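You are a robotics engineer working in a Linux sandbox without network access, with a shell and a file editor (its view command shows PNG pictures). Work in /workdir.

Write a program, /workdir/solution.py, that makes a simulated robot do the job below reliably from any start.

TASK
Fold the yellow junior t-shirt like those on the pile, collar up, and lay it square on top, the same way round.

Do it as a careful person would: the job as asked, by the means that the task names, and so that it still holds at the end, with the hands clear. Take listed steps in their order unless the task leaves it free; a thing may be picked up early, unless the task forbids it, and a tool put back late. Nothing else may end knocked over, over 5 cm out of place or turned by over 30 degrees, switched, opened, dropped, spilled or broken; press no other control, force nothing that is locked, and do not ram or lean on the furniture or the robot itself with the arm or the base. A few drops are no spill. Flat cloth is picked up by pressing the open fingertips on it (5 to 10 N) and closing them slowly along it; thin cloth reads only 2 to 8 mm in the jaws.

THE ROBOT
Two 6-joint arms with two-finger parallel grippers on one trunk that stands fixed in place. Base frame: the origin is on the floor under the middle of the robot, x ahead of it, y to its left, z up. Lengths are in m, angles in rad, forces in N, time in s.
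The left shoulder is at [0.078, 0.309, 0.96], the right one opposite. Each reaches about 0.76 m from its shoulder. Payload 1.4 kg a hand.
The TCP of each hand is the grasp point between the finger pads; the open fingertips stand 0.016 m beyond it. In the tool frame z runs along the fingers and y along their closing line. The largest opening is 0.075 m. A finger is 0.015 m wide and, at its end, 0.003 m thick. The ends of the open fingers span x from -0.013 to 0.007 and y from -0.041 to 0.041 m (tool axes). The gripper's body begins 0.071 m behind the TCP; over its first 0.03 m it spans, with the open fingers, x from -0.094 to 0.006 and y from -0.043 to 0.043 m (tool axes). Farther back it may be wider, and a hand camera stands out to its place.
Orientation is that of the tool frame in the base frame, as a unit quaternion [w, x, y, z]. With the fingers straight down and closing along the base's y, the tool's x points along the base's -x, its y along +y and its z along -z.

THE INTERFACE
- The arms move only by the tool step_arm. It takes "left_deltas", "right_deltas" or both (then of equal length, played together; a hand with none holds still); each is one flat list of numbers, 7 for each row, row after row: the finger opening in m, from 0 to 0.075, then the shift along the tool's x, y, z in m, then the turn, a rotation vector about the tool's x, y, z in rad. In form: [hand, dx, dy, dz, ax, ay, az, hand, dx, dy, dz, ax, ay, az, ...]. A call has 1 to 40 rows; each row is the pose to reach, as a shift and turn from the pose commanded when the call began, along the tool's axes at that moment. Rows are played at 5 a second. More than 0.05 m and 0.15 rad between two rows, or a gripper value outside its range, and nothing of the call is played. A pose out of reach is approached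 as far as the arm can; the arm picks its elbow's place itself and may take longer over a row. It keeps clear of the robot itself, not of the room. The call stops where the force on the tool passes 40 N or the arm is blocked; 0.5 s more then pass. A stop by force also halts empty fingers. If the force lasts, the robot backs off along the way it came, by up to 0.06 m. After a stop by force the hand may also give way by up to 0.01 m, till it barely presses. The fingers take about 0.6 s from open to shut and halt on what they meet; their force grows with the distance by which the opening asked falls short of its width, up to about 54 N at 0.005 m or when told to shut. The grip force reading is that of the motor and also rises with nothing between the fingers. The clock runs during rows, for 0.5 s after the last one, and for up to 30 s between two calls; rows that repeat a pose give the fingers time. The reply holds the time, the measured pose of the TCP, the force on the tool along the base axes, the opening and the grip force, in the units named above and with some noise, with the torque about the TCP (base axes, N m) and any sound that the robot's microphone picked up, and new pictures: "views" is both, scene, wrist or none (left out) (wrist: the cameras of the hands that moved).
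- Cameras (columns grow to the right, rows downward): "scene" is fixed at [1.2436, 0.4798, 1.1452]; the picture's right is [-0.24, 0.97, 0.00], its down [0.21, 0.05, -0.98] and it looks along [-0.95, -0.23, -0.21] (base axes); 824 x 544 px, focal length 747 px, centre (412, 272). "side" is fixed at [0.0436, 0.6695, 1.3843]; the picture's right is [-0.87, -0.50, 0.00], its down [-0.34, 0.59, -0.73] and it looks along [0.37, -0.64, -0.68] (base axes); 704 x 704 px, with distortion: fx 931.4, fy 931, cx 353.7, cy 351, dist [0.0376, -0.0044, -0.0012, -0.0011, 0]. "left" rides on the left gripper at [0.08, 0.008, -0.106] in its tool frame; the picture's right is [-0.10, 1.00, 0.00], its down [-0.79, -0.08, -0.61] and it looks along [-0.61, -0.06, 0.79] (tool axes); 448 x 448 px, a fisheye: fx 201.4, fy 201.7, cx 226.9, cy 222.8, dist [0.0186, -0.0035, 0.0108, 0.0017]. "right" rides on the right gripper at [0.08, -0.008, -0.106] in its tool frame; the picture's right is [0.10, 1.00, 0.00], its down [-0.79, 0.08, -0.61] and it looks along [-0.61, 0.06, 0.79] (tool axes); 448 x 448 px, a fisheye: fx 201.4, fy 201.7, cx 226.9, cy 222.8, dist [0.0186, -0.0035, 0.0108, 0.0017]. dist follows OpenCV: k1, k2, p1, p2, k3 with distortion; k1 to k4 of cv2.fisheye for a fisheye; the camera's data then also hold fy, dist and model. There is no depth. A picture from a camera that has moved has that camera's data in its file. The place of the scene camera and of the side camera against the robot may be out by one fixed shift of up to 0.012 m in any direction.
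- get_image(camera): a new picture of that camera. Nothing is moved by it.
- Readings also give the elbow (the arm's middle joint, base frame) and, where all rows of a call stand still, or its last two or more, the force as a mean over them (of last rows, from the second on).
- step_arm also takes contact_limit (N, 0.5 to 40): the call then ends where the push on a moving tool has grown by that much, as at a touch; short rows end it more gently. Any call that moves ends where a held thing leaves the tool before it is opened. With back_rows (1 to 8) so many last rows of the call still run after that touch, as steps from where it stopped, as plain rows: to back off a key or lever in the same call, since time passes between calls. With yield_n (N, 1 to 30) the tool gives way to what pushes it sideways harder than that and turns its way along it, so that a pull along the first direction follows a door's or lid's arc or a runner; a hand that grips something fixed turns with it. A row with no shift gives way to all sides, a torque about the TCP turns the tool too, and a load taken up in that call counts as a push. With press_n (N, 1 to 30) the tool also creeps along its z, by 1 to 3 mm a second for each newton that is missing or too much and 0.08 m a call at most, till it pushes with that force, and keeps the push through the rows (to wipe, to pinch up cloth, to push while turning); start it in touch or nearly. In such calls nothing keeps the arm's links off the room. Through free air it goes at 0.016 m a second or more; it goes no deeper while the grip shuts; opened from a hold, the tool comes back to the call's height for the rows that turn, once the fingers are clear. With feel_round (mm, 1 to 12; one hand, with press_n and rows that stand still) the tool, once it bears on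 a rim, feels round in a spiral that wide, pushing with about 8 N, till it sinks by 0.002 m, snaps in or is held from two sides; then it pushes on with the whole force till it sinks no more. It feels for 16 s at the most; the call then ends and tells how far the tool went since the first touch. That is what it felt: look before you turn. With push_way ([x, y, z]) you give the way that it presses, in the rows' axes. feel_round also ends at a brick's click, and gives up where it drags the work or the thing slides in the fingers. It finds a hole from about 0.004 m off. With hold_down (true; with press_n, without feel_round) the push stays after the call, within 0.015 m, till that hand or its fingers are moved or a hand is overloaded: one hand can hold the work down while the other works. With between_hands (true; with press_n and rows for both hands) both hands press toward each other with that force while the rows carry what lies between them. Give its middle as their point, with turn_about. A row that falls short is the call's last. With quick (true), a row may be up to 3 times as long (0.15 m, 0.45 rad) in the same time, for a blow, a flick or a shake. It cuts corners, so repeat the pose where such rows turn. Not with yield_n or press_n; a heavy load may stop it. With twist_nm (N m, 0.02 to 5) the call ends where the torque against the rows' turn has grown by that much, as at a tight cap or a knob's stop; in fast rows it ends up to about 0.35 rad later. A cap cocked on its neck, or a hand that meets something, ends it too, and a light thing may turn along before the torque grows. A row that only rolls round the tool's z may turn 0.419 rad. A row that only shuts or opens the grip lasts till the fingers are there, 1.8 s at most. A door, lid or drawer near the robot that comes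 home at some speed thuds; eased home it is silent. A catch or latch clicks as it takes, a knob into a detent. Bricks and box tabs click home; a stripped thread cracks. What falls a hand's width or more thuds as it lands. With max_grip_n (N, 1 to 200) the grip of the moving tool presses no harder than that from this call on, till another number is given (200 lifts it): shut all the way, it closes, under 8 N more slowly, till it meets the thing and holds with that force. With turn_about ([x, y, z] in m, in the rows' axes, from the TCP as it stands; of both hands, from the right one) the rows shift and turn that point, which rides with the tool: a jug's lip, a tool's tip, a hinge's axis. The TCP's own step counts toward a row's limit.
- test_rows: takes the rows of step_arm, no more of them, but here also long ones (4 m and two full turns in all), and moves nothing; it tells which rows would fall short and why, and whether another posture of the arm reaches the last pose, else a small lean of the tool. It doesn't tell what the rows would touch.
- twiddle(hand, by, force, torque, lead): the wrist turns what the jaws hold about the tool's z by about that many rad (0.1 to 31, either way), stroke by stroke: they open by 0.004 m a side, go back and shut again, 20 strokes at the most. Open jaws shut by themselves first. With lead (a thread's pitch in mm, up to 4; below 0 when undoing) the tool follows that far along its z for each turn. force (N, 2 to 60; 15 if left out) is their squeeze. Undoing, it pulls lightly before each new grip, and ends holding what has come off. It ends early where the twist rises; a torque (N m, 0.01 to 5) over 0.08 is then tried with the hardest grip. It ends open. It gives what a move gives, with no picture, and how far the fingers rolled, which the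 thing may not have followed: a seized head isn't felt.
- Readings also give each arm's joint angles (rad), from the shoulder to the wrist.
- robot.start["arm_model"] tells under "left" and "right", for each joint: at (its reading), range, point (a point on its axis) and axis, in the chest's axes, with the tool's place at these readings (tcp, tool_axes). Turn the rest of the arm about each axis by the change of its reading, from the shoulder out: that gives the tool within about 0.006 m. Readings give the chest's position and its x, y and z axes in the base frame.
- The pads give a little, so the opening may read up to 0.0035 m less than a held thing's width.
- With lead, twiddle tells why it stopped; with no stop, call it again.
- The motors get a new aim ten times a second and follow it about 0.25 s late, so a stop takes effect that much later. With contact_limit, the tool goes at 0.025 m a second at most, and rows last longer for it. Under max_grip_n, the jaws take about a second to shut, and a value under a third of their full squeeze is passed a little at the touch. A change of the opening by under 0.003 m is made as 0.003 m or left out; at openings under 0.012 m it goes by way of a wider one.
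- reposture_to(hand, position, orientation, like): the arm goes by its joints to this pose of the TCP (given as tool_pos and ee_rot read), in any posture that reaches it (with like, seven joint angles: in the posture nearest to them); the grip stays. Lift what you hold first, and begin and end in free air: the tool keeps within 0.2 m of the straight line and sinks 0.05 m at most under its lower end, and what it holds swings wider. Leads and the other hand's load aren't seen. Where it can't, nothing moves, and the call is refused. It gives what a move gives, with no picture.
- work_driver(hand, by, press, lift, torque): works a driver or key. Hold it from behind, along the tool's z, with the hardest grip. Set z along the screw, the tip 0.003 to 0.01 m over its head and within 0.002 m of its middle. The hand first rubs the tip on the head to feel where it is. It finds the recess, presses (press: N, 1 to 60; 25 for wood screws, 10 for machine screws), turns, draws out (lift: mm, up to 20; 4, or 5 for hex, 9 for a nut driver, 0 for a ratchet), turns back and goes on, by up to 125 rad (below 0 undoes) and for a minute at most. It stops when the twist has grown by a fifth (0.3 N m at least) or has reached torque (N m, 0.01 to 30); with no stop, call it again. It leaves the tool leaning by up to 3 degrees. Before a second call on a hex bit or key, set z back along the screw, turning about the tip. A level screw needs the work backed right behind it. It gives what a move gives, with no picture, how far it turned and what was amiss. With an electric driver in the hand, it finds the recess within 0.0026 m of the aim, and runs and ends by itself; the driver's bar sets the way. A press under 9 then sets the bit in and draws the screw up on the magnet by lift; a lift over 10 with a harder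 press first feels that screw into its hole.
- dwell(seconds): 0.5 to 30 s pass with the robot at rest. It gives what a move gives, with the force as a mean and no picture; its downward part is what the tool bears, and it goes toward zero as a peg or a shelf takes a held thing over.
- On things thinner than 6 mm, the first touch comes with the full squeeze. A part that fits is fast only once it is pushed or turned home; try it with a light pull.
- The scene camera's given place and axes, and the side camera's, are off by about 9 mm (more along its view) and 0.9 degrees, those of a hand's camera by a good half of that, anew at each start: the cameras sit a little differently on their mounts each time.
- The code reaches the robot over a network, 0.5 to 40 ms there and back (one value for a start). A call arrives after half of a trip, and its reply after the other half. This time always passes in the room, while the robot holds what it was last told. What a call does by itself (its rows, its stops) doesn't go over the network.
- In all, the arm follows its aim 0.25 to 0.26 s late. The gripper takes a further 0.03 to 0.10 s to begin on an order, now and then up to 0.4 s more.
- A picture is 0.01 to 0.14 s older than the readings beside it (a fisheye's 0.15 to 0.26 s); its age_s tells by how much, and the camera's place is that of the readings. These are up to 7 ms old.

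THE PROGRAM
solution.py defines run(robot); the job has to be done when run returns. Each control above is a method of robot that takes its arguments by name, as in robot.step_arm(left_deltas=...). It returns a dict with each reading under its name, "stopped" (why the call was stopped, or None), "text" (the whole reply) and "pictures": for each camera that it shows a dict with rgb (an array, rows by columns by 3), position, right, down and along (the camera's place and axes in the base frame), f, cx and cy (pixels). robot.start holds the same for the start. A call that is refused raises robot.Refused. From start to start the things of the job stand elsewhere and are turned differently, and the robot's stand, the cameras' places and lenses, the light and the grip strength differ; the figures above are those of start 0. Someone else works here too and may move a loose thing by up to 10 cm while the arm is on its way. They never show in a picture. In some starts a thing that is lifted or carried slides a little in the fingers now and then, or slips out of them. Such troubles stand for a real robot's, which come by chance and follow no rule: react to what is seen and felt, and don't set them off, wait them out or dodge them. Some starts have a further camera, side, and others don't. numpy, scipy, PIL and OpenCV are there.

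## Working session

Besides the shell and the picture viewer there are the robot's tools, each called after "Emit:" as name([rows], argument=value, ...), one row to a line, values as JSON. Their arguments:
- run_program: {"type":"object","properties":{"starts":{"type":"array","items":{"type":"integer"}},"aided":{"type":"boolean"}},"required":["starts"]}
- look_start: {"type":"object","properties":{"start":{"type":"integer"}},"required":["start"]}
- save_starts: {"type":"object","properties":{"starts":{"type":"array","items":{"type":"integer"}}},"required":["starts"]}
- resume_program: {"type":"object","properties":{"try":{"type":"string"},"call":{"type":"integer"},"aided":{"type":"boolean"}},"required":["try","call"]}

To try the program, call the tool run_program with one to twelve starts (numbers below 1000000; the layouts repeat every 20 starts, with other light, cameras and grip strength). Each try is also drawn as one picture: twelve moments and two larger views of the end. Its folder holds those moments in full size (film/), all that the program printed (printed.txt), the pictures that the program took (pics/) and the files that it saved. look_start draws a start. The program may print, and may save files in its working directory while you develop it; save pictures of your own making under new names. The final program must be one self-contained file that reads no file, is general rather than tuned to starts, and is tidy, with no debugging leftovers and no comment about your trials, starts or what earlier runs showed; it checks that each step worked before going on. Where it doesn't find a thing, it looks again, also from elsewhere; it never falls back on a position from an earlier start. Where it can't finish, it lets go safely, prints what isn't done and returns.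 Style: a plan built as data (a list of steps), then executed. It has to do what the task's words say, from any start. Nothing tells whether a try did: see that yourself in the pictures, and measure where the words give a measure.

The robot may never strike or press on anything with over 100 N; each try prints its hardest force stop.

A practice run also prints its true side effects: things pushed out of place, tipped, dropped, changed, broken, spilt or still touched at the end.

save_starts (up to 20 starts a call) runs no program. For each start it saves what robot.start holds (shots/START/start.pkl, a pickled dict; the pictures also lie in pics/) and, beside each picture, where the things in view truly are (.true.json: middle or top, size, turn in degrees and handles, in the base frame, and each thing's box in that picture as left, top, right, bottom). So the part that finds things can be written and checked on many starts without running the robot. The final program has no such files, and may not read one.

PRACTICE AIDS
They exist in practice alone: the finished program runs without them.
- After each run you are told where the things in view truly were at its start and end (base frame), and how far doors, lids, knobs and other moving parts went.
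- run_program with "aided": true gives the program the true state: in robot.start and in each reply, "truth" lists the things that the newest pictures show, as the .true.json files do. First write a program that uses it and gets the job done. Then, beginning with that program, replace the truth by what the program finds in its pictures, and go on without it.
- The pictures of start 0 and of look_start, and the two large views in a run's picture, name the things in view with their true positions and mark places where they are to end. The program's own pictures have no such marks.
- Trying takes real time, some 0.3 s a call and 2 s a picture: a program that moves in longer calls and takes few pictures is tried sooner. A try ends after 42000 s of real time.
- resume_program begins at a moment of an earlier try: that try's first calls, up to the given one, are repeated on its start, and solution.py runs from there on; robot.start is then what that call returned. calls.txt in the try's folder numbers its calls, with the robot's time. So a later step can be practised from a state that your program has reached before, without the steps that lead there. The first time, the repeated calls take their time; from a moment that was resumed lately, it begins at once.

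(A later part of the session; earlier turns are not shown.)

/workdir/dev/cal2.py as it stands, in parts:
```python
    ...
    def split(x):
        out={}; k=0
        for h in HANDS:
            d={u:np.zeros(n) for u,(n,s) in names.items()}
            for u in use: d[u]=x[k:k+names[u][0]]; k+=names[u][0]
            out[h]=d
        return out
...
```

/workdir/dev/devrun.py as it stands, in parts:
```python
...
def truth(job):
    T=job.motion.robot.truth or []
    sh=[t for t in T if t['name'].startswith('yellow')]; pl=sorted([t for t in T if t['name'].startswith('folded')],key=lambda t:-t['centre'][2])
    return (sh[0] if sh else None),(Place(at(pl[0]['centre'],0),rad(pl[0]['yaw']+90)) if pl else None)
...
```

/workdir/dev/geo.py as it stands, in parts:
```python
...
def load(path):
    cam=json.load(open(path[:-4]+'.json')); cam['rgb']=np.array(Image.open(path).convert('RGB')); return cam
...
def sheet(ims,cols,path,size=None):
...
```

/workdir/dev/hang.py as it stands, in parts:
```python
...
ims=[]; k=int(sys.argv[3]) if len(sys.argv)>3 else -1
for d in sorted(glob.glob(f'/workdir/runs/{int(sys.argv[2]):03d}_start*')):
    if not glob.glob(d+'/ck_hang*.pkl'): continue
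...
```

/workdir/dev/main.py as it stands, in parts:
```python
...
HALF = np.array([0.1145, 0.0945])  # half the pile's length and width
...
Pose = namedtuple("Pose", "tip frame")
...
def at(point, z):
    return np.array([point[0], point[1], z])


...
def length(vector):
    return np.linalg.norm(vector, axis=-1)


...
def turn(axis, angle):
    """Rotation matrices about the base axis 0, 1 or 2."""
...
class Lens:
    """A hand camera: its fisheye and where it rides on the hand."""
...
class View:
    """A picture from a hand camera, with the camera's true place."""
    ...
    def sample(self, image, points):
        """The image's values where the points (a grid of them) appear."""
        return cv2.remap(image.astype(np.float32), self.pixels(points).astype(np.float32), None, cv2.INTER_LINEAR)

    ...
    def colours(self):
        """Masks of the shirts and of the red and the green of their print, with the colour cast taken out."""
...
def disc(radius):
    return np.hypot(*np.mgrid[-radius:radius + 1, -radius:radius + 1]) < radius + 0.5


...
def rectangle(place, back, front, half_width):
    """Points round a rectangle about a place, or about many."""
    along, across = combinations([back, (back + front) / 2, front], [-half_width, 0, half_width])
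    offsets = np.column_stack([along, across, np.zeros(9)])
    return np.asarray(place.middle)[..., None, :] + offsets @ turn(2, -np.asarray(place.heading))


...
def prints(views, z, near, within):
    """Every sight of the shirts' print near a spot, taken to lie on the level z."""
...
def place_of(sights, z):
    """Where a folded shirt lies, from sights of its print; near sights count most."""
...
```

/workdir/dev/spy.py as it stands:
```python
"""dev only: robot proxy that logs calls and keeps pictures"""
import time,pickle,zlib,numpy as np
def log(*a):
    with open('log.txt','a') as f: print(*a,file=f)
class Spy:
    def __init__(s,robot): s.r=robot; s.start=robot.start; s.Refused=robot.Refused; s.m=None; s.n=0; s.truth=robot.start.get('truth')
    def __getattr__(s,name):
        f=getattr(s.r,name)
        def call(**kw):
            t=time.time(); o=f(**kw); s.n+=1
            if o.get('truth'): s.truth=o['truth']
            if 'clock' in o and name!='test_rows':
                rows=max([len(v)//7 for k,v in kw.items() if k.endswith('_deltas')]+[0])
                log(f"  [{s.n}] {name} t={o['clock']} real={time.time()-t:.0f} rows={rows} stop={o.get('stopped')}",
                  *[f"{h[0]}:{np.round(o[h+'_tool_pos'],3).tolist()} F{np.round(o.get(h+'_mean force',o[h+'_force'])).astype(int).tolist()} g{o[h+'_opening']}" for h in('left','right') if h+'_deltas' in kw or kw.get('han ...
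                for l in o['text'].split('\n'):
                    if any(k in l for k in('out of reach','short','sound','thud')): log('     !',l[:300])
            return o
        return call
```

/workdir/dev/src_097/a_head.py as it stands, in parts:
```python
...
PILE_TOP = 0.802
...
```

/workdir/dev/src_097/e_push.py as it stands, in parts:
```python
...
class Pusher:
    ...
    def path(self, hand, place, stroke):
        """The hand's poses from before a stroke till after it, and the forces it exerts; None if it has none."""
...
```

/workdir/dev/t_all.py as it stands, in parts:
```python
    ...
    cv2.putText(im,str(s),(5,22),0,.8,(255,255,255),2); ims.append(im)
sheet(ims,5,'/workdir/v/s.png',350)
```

Emit:
run_program(starts=[301,302,303,304,305,306,307,308,309,311,315,318], aided=false)

```text
start 301: the program ran to its end; ended at 438 s after 186 calls; force stops 0; side effects: none; picture: runs/097_start301/film.png
truly, at the start (base frame, m): yellow junior t-shirt middle [0.387, -0.19, 0.77], its own corners (two of the hem, then the upper outer ends) [[0.351, -0.183, 0.742], [0.386, -0.215, 0.742], [0.403, -0.28, 0.741], [0.408, -0.097, 0.741]], the middle of its top edge [0.452, -0.192, 0.741], 21% lying open; folded yellow t-shirt middle [0.47, -0.466, 0.792], turned -83.0 degrees; folded yellow t-shirt middle [0.471, -0.461, 0.771], turned -82.0 degrees; folded yellow t-shirt middle [0.478, -0.468, 0.75], turned -85.0 degrees
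truly, at the end (base frame, m): yellow junior t-shirt middle [0.459, -0.463, 0.814], its own corners (two of the hem, then the upper outer ends) [[0.52, -0.421, 0.809], [0.533, -0.476, 0.807], [0.493, -0.453, 0.809], [0.51, -0.489, 0.818]], the middle of its top edge [0.584, -0.45, 0.796], 31% lying open; folded yellow t-shirt middle [0.462, -0.463, 0.792], turned -82.0 degrees; folded yellow t-shirt middle [0.464, -0.458, 0.771], turned -81.0 degrees; folded yellow t-shirt middle [0.466, -0.461, 0.75], turned -81.0 degrees; junior price sign middle [0.85, -0.62, 0.805], turned -90.0 degrees
The shirt lies folded on the pile.

start 302: the program ran to its end; ended at 439 s after 186 calls; force stops 0; side effects: none; picture: runs/097_start302/film.png
truly, at the start (base frame, m): yellow junior t-shirt middle [0.389, 0.029, 0.77], its own corners (two of the hem, then the upper outer ends) [[0.353, 0.024, 0.742], [0.397, 0.006, 0.742], [0.436, -0.049, 0.741], [0.376, 0.124, 0.741]], the middle of its top edge [0.451, 0.051, 0.741], 20% lying open; folded yellow t-shirt middle [0.436, -0.319, 0.792], turned -114.0 degrees; folded yellow t-shirt middle [0.433, -0.317, 0.771], turned -113.0 degrees; folded yellow t-shirt middle [0.436, -0.323, 0.75], turned -115.0 degrees
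truly, at the end (base frame, m): yellow junior t-shirt middle [0.452, -0.319, 0.814], its own corners (two of the hem, then the upper outer ends) [[0.53, -0.322, 0.814], [0.505, -0.371, 0.814], [0.487, -0.326, 0.803], [0.522, -0.308, 0.81]], the middle of its top edge [0.554, -0.394, 0.799], 32% lying open; folded yellow t-shirt middle [0.451, -0.325, 0.792], turned -118.0 degrees; folded yellow t-shirt middle [0.449, -0.321, 0.771], turned -117.0 degrees; folded yellow t-shirt middle [0.45, -0.325, 0.75], turned -117.0 degrees
The shirt lies folded on the pile.

start 303: the program ran to its end; ended at 439 s after 203 calls; force stops 0; side effects: none; picture: runs/097_start303/film.png
truly, at the start (base frame, m): yellow junior t-shirt middle [0.59, -0.16, 0.77], its own corners (two of the hem, then the upper outer ends) [[0.555, -0.171, 0.742], [0.601, -0.181, 0.742], [0.648, -0.231, 0.741], [0.563, -0.068, 0.741]], the middle of its top edge [0.648, -0.13, 0.741], 21% lying open; folded yellow t-shirt middle [0.514, -0.533, 0.792], turned -102.0 degrees; folded yellow t-shirt middle [0.512, -0.54, 0.771], turned -101.0 degrees; folded yellow t-shirt middle [0.517, -0.545, 0.75], turned -103.0 degrees
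truly, at the end (base frame, m): yellow junior t-shirt middle [0.525, -0.53, 0.813], its own corners (two of the hem, then the upper outer ends) [[0.598, -0.535, 0.804], [0.604, -0.572, 0.804], [0.57, -0.524, 0.803], [0.537, -0.58, 0.812]], the middle of its top edge [0.638, -0.552, 0.802], 28% lying open; folded yellow t-shirt middle [0.526, -0.527, 0.792], turned -104.0 degrees; folded yellow t-shirt middle [0.523, -0.534, 0.771], turned -103.0 degrees; folded yellow t-shirt middle [0.527, -0.538, 0.75], turned -103.0 degrees
The shirt lies folded on the pile.

start 304: the program ran to its end; ended at 480 s after 220 calls; force stops 0; side effects: none; picture: runs/097_start304/film.png
truly, at the start (base frame, m): yellow junior t-shirt middle [0.45, 0.074, 0.77], its own corners (two of the hem, then the upper outer ends) [[0.423, 0.049, 0.742], [0.469, 0.059, 0.742], [0.532, 0.033, 0.741], [0.387, 0.146, 0.741]], the middle of its top edge [0.49, 0.125, 0.741], 20% lying open
truly, at the end (base frame, m): yellow junior t-shirt middle [0.701, -0.073, 0.815], its own corners (two of the hem, then the upper outer ends) [[0.72, 0.009, 0.809], [0.775, -0.034, 0.819], [0.737, -0.01, 0.809], [0.741, -0.061, 0.82]], the middle of its top edge [0.761, 0.028, 0.791], 31% lying open; folded yellow t-shirt middle [0.7, -0.078, 0.792], turned -38.0 degrees; folded yellow t-shirt middle [0.699, -0.073, 0.771], turned -37.0 degrees; folded yellow t-shirt middle [0.705, -0.074, 0.75], turned -37.0 degrees
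The shirt lies folded on the pile.

start 305: the program ran to its end; ended at 425 s after 171 calls; force stops 0; side effects: none; picture: runs/097_start305/film.png
truly, at the start (base frame, m): yellow junior t-shirt middle [0.426, -0.106, 0.77], its own corners (two of the hem, then the upper outer ends) [[0.39, -0.107, 0.742], [0.432, -0.129, 0.742], [0.464, -0.189, 0.741], [0.423, -0.01, 0.741]], the middle of its top edge [0.49, -0.091, 0.741], 21% lying open; folded yellow t-shirt middle [0.467, -0.351, 0.792], turned -78.0 degrees; folded yellow t-shirt middle [0.467, -0.347, 0.771], turned -77.0 degrees; folded yellow t-shirt middle [0.475, -0.35, 0.75], turned -80.0 degrees
truly, at the end (base frame, m): yellow junior t-shirt middle [0.466, -0.345, 0.813], its own corners (two of the hem, then the upper outer ends) [[0.544, -0.306, 0.806], [0.553, -0.369, 0.806], [0.503, -0.329, 0.803], [0.515, -0.38, 0.816]], the middle of its top edge [0.58, -0.327, 0.802], 29% lying open; folded yellow t-shirt middle [0.464, -0.348, 0.792], turned -82.0 degrees; folded yellow t-shirt middle [0.465, -0.343, 0.771], turned -81.0 degrees; folded yellow t-shirt middle [0.468, -0.346, 0.75], turned -82.0 degrees
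The shirt lies folded on the pile.

start 306: the program ran to its end; ended at 492 s after 227 calls; force stops 0; side effects: none; picture: runs/097_start306/film.png
truly, at the start (base frame, m): yellow junior t-shirt middle [0.441, 0.092, 0.77], its own corners (two of the hem, then the upper outer ends) [[0.41, 0.074, 0.742], [0.457, 0.073, 0.742], [0.513, 0.035, 0.741], [0.395, 0.176, 0.741]], the middle of its top edge [0.491, 0.134, 0.741], 21% lying open
truly, at the end (base frame, m): yellow junior t-shirt middle [0.696, 0.016, 0.815], its own corners (two of the hem, then the upper outer ends) [[0.736, 0.107, 0.806], [0.779, 0.031, 0.811], [0.744, 0.045, 0.803], [0.736, 0.024, 0.818]], the middle of its top edge [0.791, 0.08, 0.793], 31% lying open; folded yellow t-shirt middle [0.688, 0.013, 0.792], turned -57.0 degrees; folded yellow t-shirt middle [0.693, 0.007, 0.771], turned -56.0 degrees; folded yellow t-shirt middle [0.7, 0.005, 0.75], turned -56.0 degrees
The shirt lies folded on the pile.

start 307: the program ran to its end; ended at 462 s after 222 calls; force stops 0; side effects: none; picture: runs/097_start307/film.png
truly, at the start (base frame, m): yellow junior t-shirt middle [0.558, 0.028, 0.77], its own corners (two of the hem, then the upper outer ends) [[0.527, 0.009, 0.742], [0.574, 0.01, 0.742], [0.632, -0.026, 0.741], [0.509, 0.11, 0.741]], the middle of its top edge [0.606, 0.072, 0.741], 20% lying open; folded yellow t-shirt middle [0.557, -0.33, 0.792], turned -103.0 degrees; folded yellow t-shirt middle [0.555, -0.336, 0.771], turned -102.0 degrees
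truly, at the end (base frame, m): yellow junior t-shirt middle [0.568, -0.341, 0.814], its own corners (two of the hem, then the upper outer ends) [[0.646, -0.314, 0.813], [0.64, -0.402, 0.81], [0.625, -0.351, 0.803], [0.576, -0.385, 0.814]], the middle of its top edge [0.68, -0.353, 0.8], 30% lying open; folded yellow t-shirt middle [0.561, -0.34, 0.792], turned -106.0 degrees; folded yellow t-shirt middle [0.56, -0.344, 0.771], turned -105.0 degrees; folded yellow t-shirt middle [0.561, -0.346, 0.75], turned -104.0 degrees
The shirt lies folded on the pile.

start 308: the program ran to its end; ended at 488 s after 227 calls; force stops 0; side effects: none; picture: runs/097_start308/film.png
truly, at the start (base frame, m): yellow junior t-shirt middle [0.572, -0.162, 0.77], its own corners (two of the hem, then the upper outer ends) [[0.536, -0.16, 0.742], [0.575, -0.186, 0.742], [0.602, -0.248, 0.741], [0.578, -0.066, 0.741]], the middle of its top edge [0.637, -0.153, 0.741], 21% lying open; folded yellow t-shirt middle [0.553, -0.465, 0.792], turned -115.0 degrees; folded yellow t-shirt middle [0.55, -0.461, 0.771], turned -114.0 degrees; folded yellow t-shirt middle [0.553, -0.468, 0.75], turned -117.0 degrees
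truly, at the end (base frame, m): yellow junior t-shirt middle [0.568, -0.471, 0.814], its own corners (two of the hem, then the upper outer ends) [[0.66, -0.48, 0.805], [0.631, -0.518, 0.806], [0.625, -0.488, 0.803], [0.567, -0.516, 0.816]], the middle of its top edge [0.668, -0.53, 0.801], 29% lying open; folded yellow t-shirt middle [0.567, -0.467, 0.792], turned -123.0 degrees; folded yellow t-shirt middle [0.565, -0.463, 0.771], turned -122.0 degrees; folded yellow t-shirt middle [0.567, -0.465, 0.75], turned -120.0 degrees
The shirt lies folded on the pile.

start 309: the program ran to its end; ended at 422 s after 180 calls; force stops 0; side effects: none; picture: runs/097_start309/film.png
truly, at the start (base frame, m): yellow junior t-shirt middle [0.399, -0.022, 0.77], its own corners (two of the hem, then the upper outer ends) [[0.367, -0.041, 0.742], [0.415, -0.041, 0.742], [0.471, -0.079, 0.741], [0.352, 0.061, 0.741]], the middle of its top edge [0.449, 0.019, 0.741], 21% lying open; folded yellow t-shirt middle [0.393, -0.268, 0.792], turned -77.0 degrees; folded yellow t-shirt middle [0.393, -0.265, 0.771], turned -76.0 degrees; folded yellow t-shirt middle [0.4, -0.268, 0.75], turned -78.0 degrees
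truly, at the end (base frame, m): yellow junior t-shirt middle [0.387, -0.267, 0.814], its own corners (two of the hem, then the upper outer ends) [[0.462, -0.246, 0.804], [0.487, -0.3, 0.804], [0.413, -0.253, 0.803], [0.423, -0.3, 0.814]], the middle of its top edge [0.504, -0.253, 0.804], 30% lying open; folded yellow t-shirt middle [0.391, -0.266, 0.792], turned -84.0 degrees; folded yellow t-shirt middle [0.393, -0.262, 0.771], turned -83.0 degrees; folded yellow t-shirt middle [0.396, -0.262, 0.75], turned -84.0 degrees
The shirt lies folded on the pile.

start 311: the program ran to its end; ended at 445 s after 198 calls; force stops 0; side effects: none; picture: runs/097_start311/film.png
truly, at the start (base frame, m): yellow junior t-shirt middle [0.518, -0.159, 0.77], its own corners (two of the hem, then the upper outer ends) [[0.483, -0.168, 0.742], [0.528, -0.18, 0.742], [0.573, -0.231, 0.741], [0.493, -0.066, 0.741]], the middle of its top edge [0.577, -0.13, 0.741], 21% lying open; folded yellow t-shirt middle [0.543, -0.444, 0.792], turned -59.0 degrees; folded yellow t-shirt middle [0.541, -0.449, 0.771], turned -58.0 degrees; folded yellow t-shirt middle [0.549, -0.45, 0.75], turned -61.0 degrees
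truly, at the end (base frame, m): yellow junior t-shirt middle [0.524, -0.441, 0.814], its own corners (two of the hem, then the upper outer ends) [[0.577, -0.388, 0.805], [0.609, -0.417, 0.811], [0.543, -0.41, 0.805], [0.575, -0.461, 0.812]], the middle of its top edge [0.617, -0.369, 0.804], 30% lying open; folded yellow t-shirt middle [0.526, -0.438, 0.792], turned -57.0 degrees; folded yellow t-shirt middle [0.524, -0.443, 0.771], turned -57.0 degrees; folded yellow t-shirt middle [0.529, -0.44, 0.75], turned -55.0 degrees; junior price sign middle [0.95, -0.57, 0.805], turned -90.0 degrees
The shirt lies folded on the pile.

start 315: the program ran to its end; ended at 346 s after 133 calls; force stops 0; side effects: none; picture: runs/097_start315/film.png
truly, at the start (base frame, m): yellow junior t-shirt middle [0.314, -0.119, 0.77], its own corners (two of the hem, then the upper outer ends) [[0.279, -0.129, 0.742], [0.324, -0.14, 0.742], [0.37, -0.191, 0.741], [0.289, -0.026, 0.741]], the middle of its top edge [0.372, -0.09, 0.741], 21% lying open; folded yellow t-shirt middle [0.392, -0.386, 0.792], turned -58.0 degrees; folded yellow t-shirt middle [0.39, -0.391, 0.771], turned -57.0 degrees; folded yellow t-shirt middle [0.399, -0.392, 0.75], turned -59.0 degrees
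truly, at the end (base frame, m): yellow junior t-shirt middle [0.395, -0.377, 0.815], its own corners (two of the hem, then the upper outer ends) [[0.454, -0.309, 0.807], [0.467, -0.36, 0.813], [0.44, -0.357, 0.803], [0.445, -0.397, 0.817]], the middle of its top edge [0.506, -0.328, 0.803], 30% lying open; folded yellow t-shirt middle [0.401, -0.378, 0.792], turned -63.0 degrees; folded yellow t-shirt middle [0.4, -0.383, 0.771], turned -62.0 degrees; folded yellow t-shirt middle [0.404, -0.385, 0.75], turned -63.0 degrees
The shirt lies folded on the pile.

start 318: the program ran to its end; ended at 414 s after 179 calls; force stops 0; side effects: none; picture: runs/097_start318/film.png
truly, at the start (base frame, m): yellow junior t-shirt middle [0.371, 0.094, 0.77], its own corners (two of the hem, then the upper outer ends) [[0.343, 0.07, 0.742], [0.39, 0.079, 0.742], [0.452, 0.052, 0.741], [0.31, 0.168, 0.741]], the middle of its top edge [0.412, 0.145, 0.741], 21% lying open; folded yellow t-shirt middle [0.639, -0.129, 0.792], turned -19.0 degrees; folded yellow t-shirt middle [0.642, -0.133, 0.771], turned -18.0 degrees; folded yellow t-shirt middle [0.649, -0.129, 0.75], turned -21.0 degrees
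truly, at the end (base frame, m): yellow junior t-shirt middle [0.63, -0.13, 0.814], its own corners (two of the hem, then the upper outer ends) [[0.635, -0.052, 0.807], [0.72, -0.077, 0.806], [0.64, -0.094, 0.803], [0.68, -0.092, 0.812]], the middle of its top edge [0.67, -0.017, 0.799], 32% lying open; folded yellow t-shirt middle [0.628, -0.131, 0.792], turned -25.0 degrees; folded yellow t-shirt middle [0.63, -0.133, 0.771], turned -23.0 degrees; folded yellow t-shirt middle [0.634, -0.134, 0.75], turned -23.0 degrees
The shirt lies folded on the pile.
```

```bash
cd /workdir; ls runs/097_start301 runs/097_start301/film; ls runs/097_start301/pics | tail -24; tail -30 runs/097_start301/calls.txt | cut -c1-150; cat dev/geo.py | head -60
```

```text
runs/097_start301:
calls.txt
film
film.png
pics
printed.txt
solution.py

runs/097_start301/film:
00_0s.png
01_22s.png
02_59s.png
03_77s.png
04_106s.png
05_127s.png
06_176s.png
07_207s.png
08_258s.png
09_314s.png
10_392s.png
11_438s.png
169_left.json
169_left.png
169_right.json
169_right.png
174_left.json
174_left.png
174_right.json
174_right.png
175_left.json
175_left.png
175_right.json
175_right.png
192_left.json
192_left.png
192_right.json
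192_right.png
207_left.json
207_left.png
207_right.json
207_right.png
222_left.json
222_left.png
222_right.json
222_right.png
157 394.0 s step_arm
158 397.5 s step_arm
159 399.4 s step_arm
160 400.5 s step_arm
161 401.2 s step_arm
162 401.9 s step_arm
163 402.8 s step_arm
164 403.9 s step_arm
165 405.4 s step_arm
166 406.7 s step_arm
167 408.0 s step_arm
168 409.4 s step_arm
169 410.7 s step_arm
170 412.6 s step_arm
171 415.5 s step_arm
172 418.0 s step_arm
173 419.9 s step_arm
174 421.0 s step_arm
175 421.7 s step_arm
176 422.4 s step_arm
177 423.1 s step_arm
178 424.1 s step_arm
179 425.2 s step_arm
180 426.3 s step_arm
181 427.2 s step_arm
182 428.2 s step_arm
183 429.1 s step_arm
184 430.4 s step_arm
185 432.3 s step_arm
186 438.0 s step_arm
import numpy as np, cv2, json, pickle, glob
from PIL import Image
def project(cam, P):
    P=np.asarray(P,float)
    d=P-np.asarray(cam['position'])
    x=d@np.asarray(cam['right']); y=d@np.asarray(cam['down']); z=d@np.asarray(cam['along'])
    f=cam['f']; fy=cam.get('fy',f)
    if cam.get('model')=='fisheye':
        r=np.hypot(x,y)+1e-12; th=np.arctan2(r,z); k=cam['dist']; t2=th*th
        td=th*(1+t2*(k[0]+t2*(k[1]+t2*(k[2]+t2*k[3]))))
        u=cam['cx']+f*td*x/r; v=cam['cy']+fy*td*y/r
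        ok=th<1.13
    else:
        zz=np.maximum(z,1e-3); a=x/zz; b=y/zz
        ok=(z>0.01)&(a*a+b*b<1.2)
        if 'dist' in cam:
            k1,k2,p1,p2,k3=cam['dist']; r2=a*a+b*b; s=1+r2*(k1+r2*(k2+r2*k3))
            a,b=a*s+2*p1*a*b+p2*(r2+2*a*a), b*s+p1*(r2+2*b*b)+2*p2*a*b
        u=cam['cx']+f*a; v=cam['cy']+fy*b
    return np.stack([u,v],-1),ok
def load(path):
    cam=json.load(open(path[:-4]+'.json')); cam['rgb']=np.array(Image.open(path).convert('RGB')); return cam
def ortho(cam,z=0.74,xr=(0,1.0),yr=(-0.7,0.7),res=0.002):
    xs=np.arange(xr[1],xr[0],-res); ys=np.arange(yr[1],yr[0],-res)
    X,Y=np.meshgrid(xs,ys,indexing='ij')
    uv,ok=project(cam,np.stack([X,Y,np.full_like(X,z)],-1))
    uv[~ok]=-10
    return cv2.remap(cam['rgb'],uv[...,0].astype('f4'),uv[...,1].astype('f4'),cv2.INTER_LINEAR)
def grid(im,xr,yr,res,step=0.1,col=(255,0,255)):
    im=im.copy()
    for x in np.arange(np.ceil(xr[0]/step)*step,xr[1]+1e-6,step):
        for y in np.arange(np.ceil(yr[0]/step)*step,yr[1]+1e-6,step):
            cv2.drawMarker(im,(int(round((yr[1]-y)/res)),int(round((xr[1]-x)/res))),col,cv2.MARKER_CROSS,5,1)
        cv2.putText(im,'%.1f'%x,(2,int((xr[1]-x)/res)+4),0,0.35,(255,255,255),1)
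    for y in np.arange(np.ceil(yr[0]/step)*step,yr[1]+1e-6,step):
        cv2.putText(im,'%.1f'%y,(int((yr[1]-y)/res)-10,10),0,0.35,(255,255,255),1)
    return im
def sheet(ims,cols,path,size=None):
    if size: ims=[cv2.resize(i,(size,int(round(size*i.shape[0]/i.shape[1]))),interpolation=cv2.INTER_AREA if i.shape[1]>size else cv2.INTER_CUBIC) for i in ims]
    h=max(i.shape[0] for i in ims); w=max(i.shape[1] for i in ims)
    W=np.zeros((h*((len(ims)+cols-1)//cols),w*cols,3),np.uint8)
    for k,i in enumerate(ims):
        if i.ndim==2: i=np.dstack([i]*3)
        W[k//cols*h:k//cols*h+i.shape[0],k%cols*w:k%cols*w+i.shape[1]]=i
    Image.fromarray(W).save(path)
```

View /workdir/runs/097_start301/film.png

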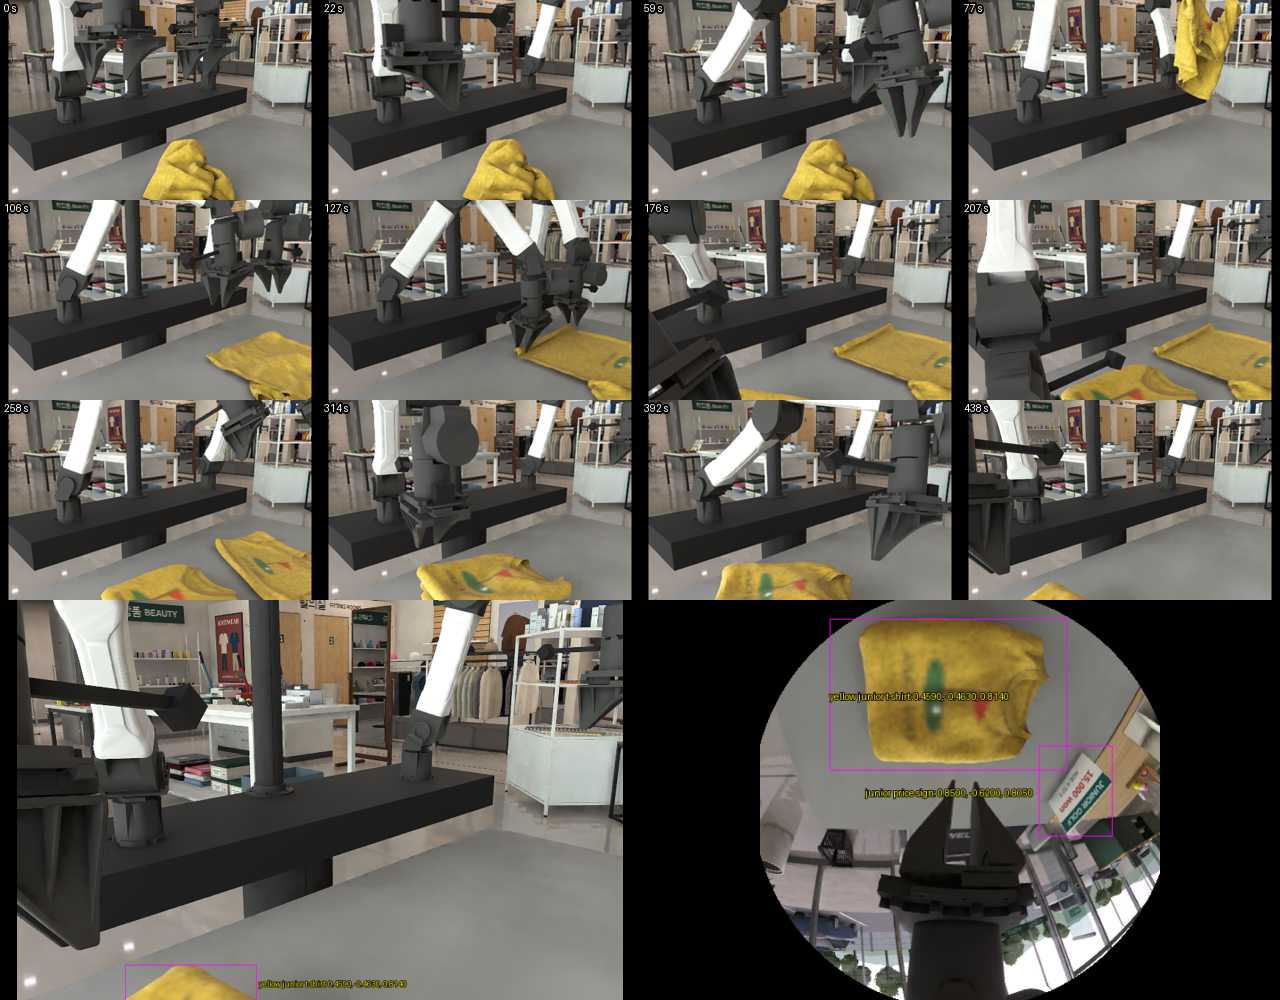

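```bash
cd /workdir/dev; cat > judge.py <<'E'
#!/usr/bin/env python3
"""judge.py size RUN [starts]: top view (collar up, box = size of a pile shirt) from the last pictures that show the print"""
import sys,os,glob,types
from main import *
import geo
def view(f):
    c=geo.load(f); v=View.__new__(View); v.rgb=c['rgb']; v.position=np.array(c['position'])
    v.lens=Lens(c,Pose(np.zeros(3),np.eye(3))); v.axes=v.lens.mount.frame; v.clear=v.lens.clear>0; v.yellow,v.red,v.green=v.colours(); return v
ims=[]; Z=.826; n=400; R=.16; K=int(os.environ.get('K',1))
for d in sorted(glob.glob(f'/workdir/runs/{int(sys.argv[2]):03d}_start*')):
    s=d.split('start')[1]
    if sys.argv[3:] and s not in sys.argv[3:]: continue
    C=[]
    for f in sorted(glob.glob(d+'/pics/*_[lr]*.png'))[::-1][:int(os.environ.get('N',14))]:
        v=view(f); S=prints([v],Z,(.5,-.2),.6)
        if not S: continue
        p=place_of(S[:1],Z); a=np.linspace(R,-R,n); g=np.stack(np.meshgrid(a,a,[0.],indexing='ij'),-1)[:,:,0]@turn(2,p.heading).T+at(p.middle,Z)
        clear=v.sample(v.clear,g)[40:-40,60:-60].mean(); C.append((length(at(v.position-p.middle,0))+3*(1-clear),f,v,g))
    for _,f,v,g in sorted(C,key=lambda c:c[0])[:K]:
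        m=ndimage.binary_opening(v.sample(v.yellow,g)>.5,disc(3)); L,_=ndimage.label(m); m=L==L[n//2,n//2]
        (cx,cy),(w,h),an=cv2.minAreaRect(np.argwhere(m)[:,::-1].astype('f4'))
        if abs(an)>45: w,h,an=h,w,an-90*np.sign(an)
        px=2*R/(n-1); M=cv2.getRotationMatrix2D((cx,cy),an,1); M[:,2]+=[n/2-cx,n/2-cy]
        im=cv2.warpAffine(v.sample(v.rgb,g).astype('u1'),M,(n,n)); b=(HALF[::-1]/px).astype(int)
        cv2.rectangle(im,tuple((n//2-b).tolist()),tuple((n//2+b).tolist()),(255,0,255),1)
        cv2.putText(im,'%s %dx%d'%(s,h*px*1e3,w*px*1e3),(5,18),0,.6,(255,255,255),2); ims.append(im)
geo.sheet(ims,4,'/workdir/v/s.png',int(sys.argv[1]))
E
rm -f ../v/s.png; python3 judge.py 400 97
```

```text
(no output)
```

View /workdir/v/s.png

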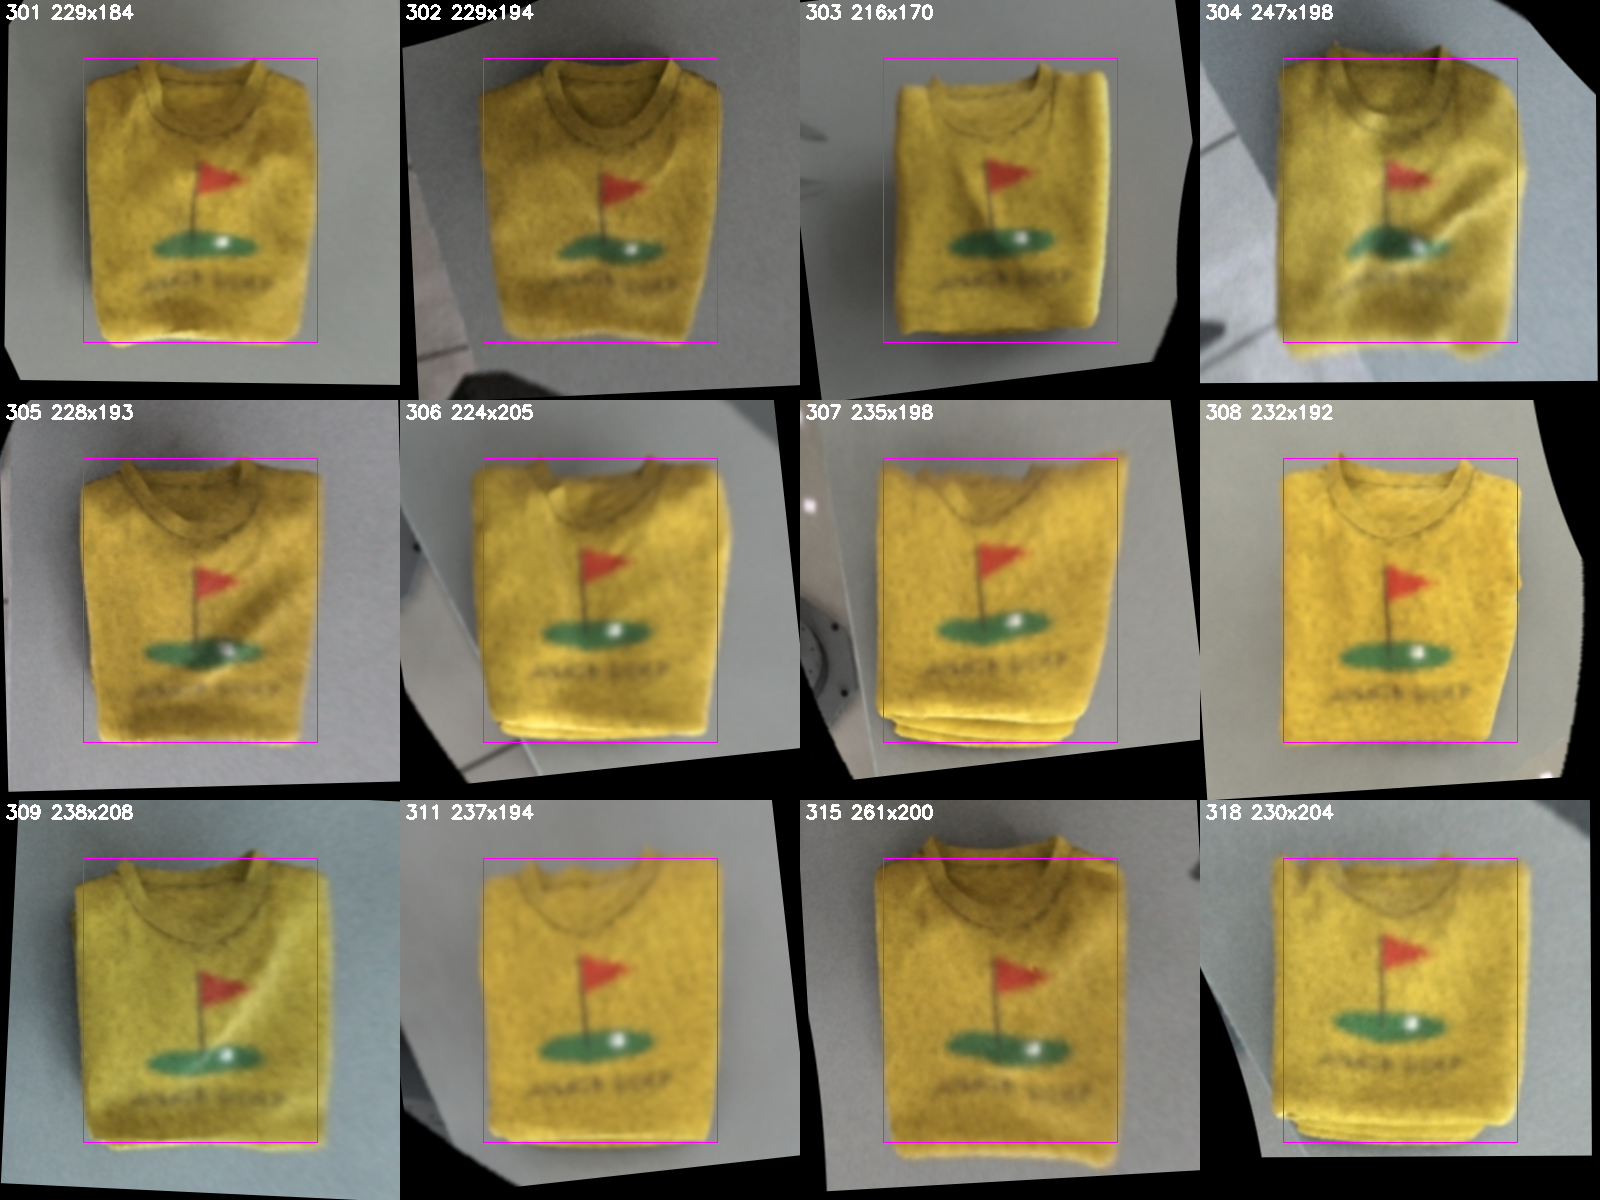

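```bash
cd /workdir/dev; cat > t_size.py <<'E'
from devrun import *
def rel(p,pl): return np.round((np.array(p)-at(pl.middle,PILE_TOP))@turn(2,pl.heading)*1e3).astype(int)
for d in sorted(sum([glob.glob(f'/workdir/runs/{int(r):03d}_start*') for r in sys.argv[1:]],[])):
    run=os.path.basename(d)
    if not glob.glob(d+'/ck_laid*'): continue
    job,_=load(run,'laid'); sh,pl=truth(job); C=np.array([rel(p,pl) for p in sh['corners']])
    print(run,'mid',rel(sh['centre'],pl)[:2],'neck',rel(sh['neck'],pl),'corners',C[:,:2].tolist(),'top',sh['top_z'],sh.get('size'))
print(sh); print([t for t in job.motion.robot.truth if t['name'].startswith('folded')][0])
E
python3 t_size.py 95 96; cat relief.py; cat surv.py
```

```text
095_start103 mid [2 5] neck [116  10   0] corners [[108, 96], [-104, 93], [-104, -59], [109, -88]] top 0.833 None
095_start104 mid [0 0] neck [121   0  -2] corners [[97, 105], [-91, 83], [-105, -89], [105, -99]] top 0.84 None
095_start106 mid [3 4] neck [106  10   2] corners [[107, 95], [-97, 91], [-92, -82], [101, -88]] top 0.839 None
095_start107 mid [-3  5] neck [113  21   9] corners [[97, 104], [-106, 92], [-109, -66], [112, -91]] top 0.831 None
095_start110 mid [5 3] neck [118  17  -3] corners [[116, -95], [101, 113], [-101, 91], [-99, -83]] top 0.836 None
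095_start113 mid [-6  6] neck [113   4   2] corners [[100, 102], [-102, 98], [-111, -74], [97, -90]] top 0.831 None
095_start114 mid [-2  9] neck [122  14 -11] corners [[105, 97], [-110, 103], [-113, -68], [117, -93]] top 0.828 None
095_start118 mid [3 3] neck [89 -7  5] corners [[109, 96], [-98, 95], [-96, -75], [98, -104]] top 0.842 None
095_start119 mid [-5  2] neck [120   5  -4] corners [[107, 103], [-107, 97], [-117, -67], [110, -93]] top 0.831 None
095_start124 mid [4 0] neck [115   6   1] corners [[108, 97], [-96, 90], [-96, -83], [100, -98]] top 0.835 None
095_start126 mid [1 6] neck [93  3  2] corners [[104, 108], [-101, 91], [-90, -82], [119, -89]] top 0.838 None
096_start203 mid [ 7 -1] neck [113   8   0] corners [[102, 93], [-99, 89], [-83, -79], [115, -97]] top 0.832 None
096_start204 mid [ 0 -2] neck [120   7   0] corners [[110, 96], [-100, 91], [-97, -91], [117, -96]] top 0.834 None
096_start206 mid [-1 -1] neck [109  -5   2] corners [[104, 101], [-97, 92], [-114, -79], [96, -112]] top 0.836 None
096_start210 mid [4 5] neck [122   8   0] corners [[104, 82], [-94, 95], [-101, -58], [122, -89]] top 0.835 None
096_start214 mid [0 5] neck [125   2 -10] corners [[116, 91], [-108, 94], [-112, -72], [112, -88]] top 0.832 None
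096_start216 mid [1 1] neck [113  11   1] corners [[104, 95], [-98, 92], [-100, -75], [109, -94]] top 0.829 None
096_start218 mid [ 4 -8] neck [109 -20   2] corners [[115, 86], [-98, 84], [-102, -80], [87, -107]] top 0.845 None
096_start224 mid [-4 -1] neck [105   1   2] corners [[106, 92], [-100, 93], [-115, -65], [101, -105]] top 0.834 None
096_start226 mid [1 0] neck [109 -22   2] corners [[108, 99], [-103, 86], [-97, -81], [112, -77]] top 0.84 None
096_start238 mid [ 5 -1] neck [103   6   9] corners [[101, 102], [-104, 88], [-95, -82], [127, -98]] top 0.84 None
{'name': 'yellow junior t-shirt', 'centre': [0.631, -0.195, 0.814], 'corners': [[0.519, -0.11, 0.808], [0.554, -0.313, 0.824], [0.722, -0.286, 0.822], [0.715, -0.063, 0.807]], 'top_z': 0.84, 'own_corners': [[0.574, -0.126, 0.806], [0.674, -0.116, 0.807], [0.61, -0.113, 0.803], [0.662, -0.167, 0.812]], 'lies_open': 0.31, 'neck': [0.614, -0.098, 0.811]}
{'name': 'folded yellow t-shirt', 'centre': [0.631, -0.2, 0.792], 'size': [0.189, 0.229, 0.021], 'yaw': 6.0, 'tilt': 0, 'foot_top_z': [0.782, 0.802]}
#!/usr/bin/env python3
"""relief.py size RUN..: stereo height maps of the laid shirt"""
from devrun import *
from geo import sheet
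from laid import rel
def relief(views,place,R=.15,cell=.002,levels=np.arange(-.016,.07,.002)):
    a=np.arange(R,-R-1e-6,-cell); g=np.stack(np.meshgrid(a,a,[0.],indexing='ij'),-1)[:,:,0]@turn(2,place.heading).T+at(place.middle,PILE_TOP)
    logs=[np.log(v.rgb[...,:2].mean(-1)+8).astype('f4') for v in views]; S=[]
    for h in levels:
        F=[];W=[]
        for v,l in zip(views,logs):
            x=v.sample(l,g+h*UP); x=x-cv2.GaussianBlur(x,(0,0),2.); x/=np.sqrt(cv2.GaussianBlur(x*x,(0,0),2.)+1e-5)
            w=v.sample(v.yellow,g+h*UP); F.append(x*w)
        s=sum(F)**2-sum(f*f for f in F); S.append(cv2.GaussianBlur(s,(0,0),2.5)/12)
    S=ndimage.gaussian_filter1d(np.array(S),.8,axis=0)
    return levels[S.argmax(0)],S.max(0)
if __name__=='__main__':
  ims=[]
  for r in sys.argv[2:]:
   for d in sorted(glob.glob(f'/workdir/runs/{r}*' if '_' in r else f'/workdir/runs/{int(r):03d}_start*')):
    job,_=load(os.path.basename(d),'laid'); sh,pl=truth(job); t=time.time(); H,C=relief(job.calibration.views[-4:],pl)
    im=cv2.applyColorMap(np.clip((H+.016)/.076*255,0,255).astype('u1'),cv2.COLORMAP_TURBO)[...,::-1].copy(); im[C<.08]=128
    im=cv2.resize(im,(400,400),interpolation=cv2.INTER_NEAREST); cv2.rectangle(im,(74,47),(326,353),(255,255,255),1)
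    cv2.putText(im,d[14:].replace('_start','/')+' top %d'%((sh['top_z']-PILE_TOP)*1e3),(5,18),0,.6,(255,255,255),2); ims.append(im)
  bar=cv2.applyColorMap(np.repeat(np.linspace(255,0,400).astype('u1')[:,None],400,1),cv2.COLORMAP_TURBO)[...,::-1].copy()
  for h in range(0,60,10): cv2.putText(bar,str(h),(5,int(400-(h+16)/76*400)+5),0,.6,(0,0,0),2)
  sheet(ims+[bar],5,'/workdir/v/s.png',int(sys.argv[1]))
import sys,glob,pickle,time; sys.path.insert(0,'/workdir/dev')
from main import *
from geo import sheet
np.set_printoptions(precision=2,suppress=True,linewidth=200)
def survey(s,keep=None):
    D,T=pickle.load(open(glob.glob(f'/workdir/runs/05[67]_start{s}/survey.pkl')[0],'rb'))
    arms={h:Arm(h) for h in HANDS}; C=Calibration(arms); L={}
    for i,(h,c,q) in enumerate(D):
        if keep and i//2 not in keep: continue
        c['rgb']=cv2.imdecode(c['rgb'],1); L.setdefault(h,None); L[h]=L[h] or Lens(c,arms[h].pose(q[h])); C.add(View(h,L[h],c['rgb'],q,arms))
    C.fit()
    sh=[t for t in T if t['name'].startswith('yellow')][0]; pl=sorted([t for t in T if t['name'].startswith('folded')],key=lambda t:-t['centre'][2])[0]
    return C,sh,pl
if __name__=='__main__':
    t=time.time(); C,sh,pl=survey(int(sys.argv[1])); print(time.time()-t,len(C.links))
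    ims=[]
    for v in C.views:
        im=v.rgb.copy(); im[~v.clear]=im[~v.clear]*.6+[0,0,100]
        for m,c in((v.yellow,(255,0,255)),(v.red,(0,255,255)),(v.green,(255,255,255))): im[m&~ndimage.binary_erosion(m)]=c
        ims.append(im)
    sheet(ims,5,'/workdir/v/s.png',380)
```

```bash
cd /workdir/dev; grep -h -E "top print|bulges" ../runs/096_start{203,210,214,216}/log.txt ../runs/095_start{103,107,113,114,119}/log.txt | cut -c1-150; rm -f ../v/s.png; python3 relief.py 320 095_start103 095_start107 095_start113 095_start114 095_start119 096_start203 096_start210 096_start214 096_start216 096_start204 096_start224 096_start206 096_start238 096_start218
```

```text
   top print (array([-0.019, -0.003,  0.   ]), np.float64(-0.05730553583028808))
   bulges [array([-82., -46.]), array([-40., -65.]), array([-92.,  74.]), array([-88.,  -0.]), array([-17., -26.]), array([85., 62.])]
   top print (array([-0.018, -0.004,  0.   ]), np.float64(-0.030767433139290645))
   bulges [array([76., 51.]), array([-67., -48.]), array([-18., -31.]), array([-93.,  55.])]
   top print (array([-0.02 , -0.006,  0.   ]), np.float64(-0.03236329402069682))
   top print (array([-0.019,  0.001,  0.   ]), np.float64(-0.1062463381983827))
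   bulges [array([-97., -38.]), array([12.,  9.]), array([-41., -17.]), array([36., 69.]), array([-95.,  73.]), array([-57., -59.]), array([-8., 63.])
   top print (array([-0.018, -0.002,  0.   ]), np.float64(-0.08221440078290776))
   bulges [array([22., 17.])]
   top print (array([-0.019, -0.004,  0.   ]), np.float64(-0.0988793616451229))
   top print (array([-0.03 , -0.002,  0.   ]), np.float64(-0.03872809974105618))
   bulges [array([-88.,  81.]), array([-44.,  68.]), array([-94., -58.]), array([33., 19.]), array([ 1., 68.]), array([-12., -13.]), array([47., 64.])
   top print (array([-0.029, -0.003,  0.   ]), np.float64(-0.09733145613103389))
   bulges [array([-19., -16.]), array([34., 32.]), array([-56., -43.]), array([-39.,  63.]), array([ 12., -55.])]
   top print (array([-0.031, -0.004,  0.   ]), np.float64(-0.08853895330766814))
   top print (array([-0.019, -0.002,  0.   ]), np.float64(-0.13903801116046033))
   bulges [array([-91.,  71.]), array([-75., -56.])]
   top print (array([-0.018, -0.002,  0.   ]), np.float64(-0.1310135639706953))
   bulges []
   top print (array([-0.021, -0.002,  0.   ]), np.float64(-0.09847710929136522))
   bulges [array([-23., -14.]), array([ 22., -22.]), array([-61., -38.]), array([ 56., -53.]), array([45., 17.]), array([-90.,  79.])]
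   top print (array([-0.021, -0.007,  0.   ]), np.float64(-0.1167609998683048))
   bulges [array([-21., -18.]), array([-67., -14.]), array([-89.,  82.])]
   top print (array([-0.02 , -0.009,  0.   ]), np.float64(-0.0909687014964593))
   top print (array([-0.017, -0.005,  0.   ]), np.float64(-0.18036095819731646))
   bulges [array([-93.,  68.]), array([-76., -43.]), array([  3., -25.])]
   top print (array([-0.015, -0.006,  0.   ]), np.float64(-0.17140157182886018))
   bulges []
   top print (array([-0.011, -0.006,  0.   ]), np.float64(-0.007072870975588508))
   bulges [array([-100.,   75.]), array([-95., -47.]), array([-102.,   -3.])]
   top print (array([-0.012, -0.007,  0.   ]), np.float64(-0.010566598024399632))
   bulges [array([-102.,   76.]), array([-78., -47.]), array([72., 30.]), array([58., 82.])]
   top print (array([-0.012, -0.008,  0.   ]), np.float64(-0.01027955505182998))
   top print (array([-0.028, -0.004,  0.   ]), np.float64(-0.07752115917206837))
   bulges [array([-82.,  82.]), array([-21., -30.]), array([-36.,  81.]), array([51., 33.]), array([-64., -44.]), array([ 16., -57.]), array([62., 82.
   top print (array([-0.03 , -0.006,  0.   ]), np.float64(-0.08493846619806256))
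   bulges [array([-88.,  82.]), array([49., 29.])]
   top print (array([-0.03 , -0.007,  0.   ]), np.float64(-0.08466708426021086))
   top print (array([-0.023, -0.005,  0.   ]), np.float64(-0.05278970567106711))
   bulges [array([-100.,  -52.]), array([-101.,   -6.]), array([-57., -38.]), array([-93.,  80.])]
   top print (array([-0.022, -0.005,  0.   ]), np.float64(-0.03131547904542309))
   bulges []
```

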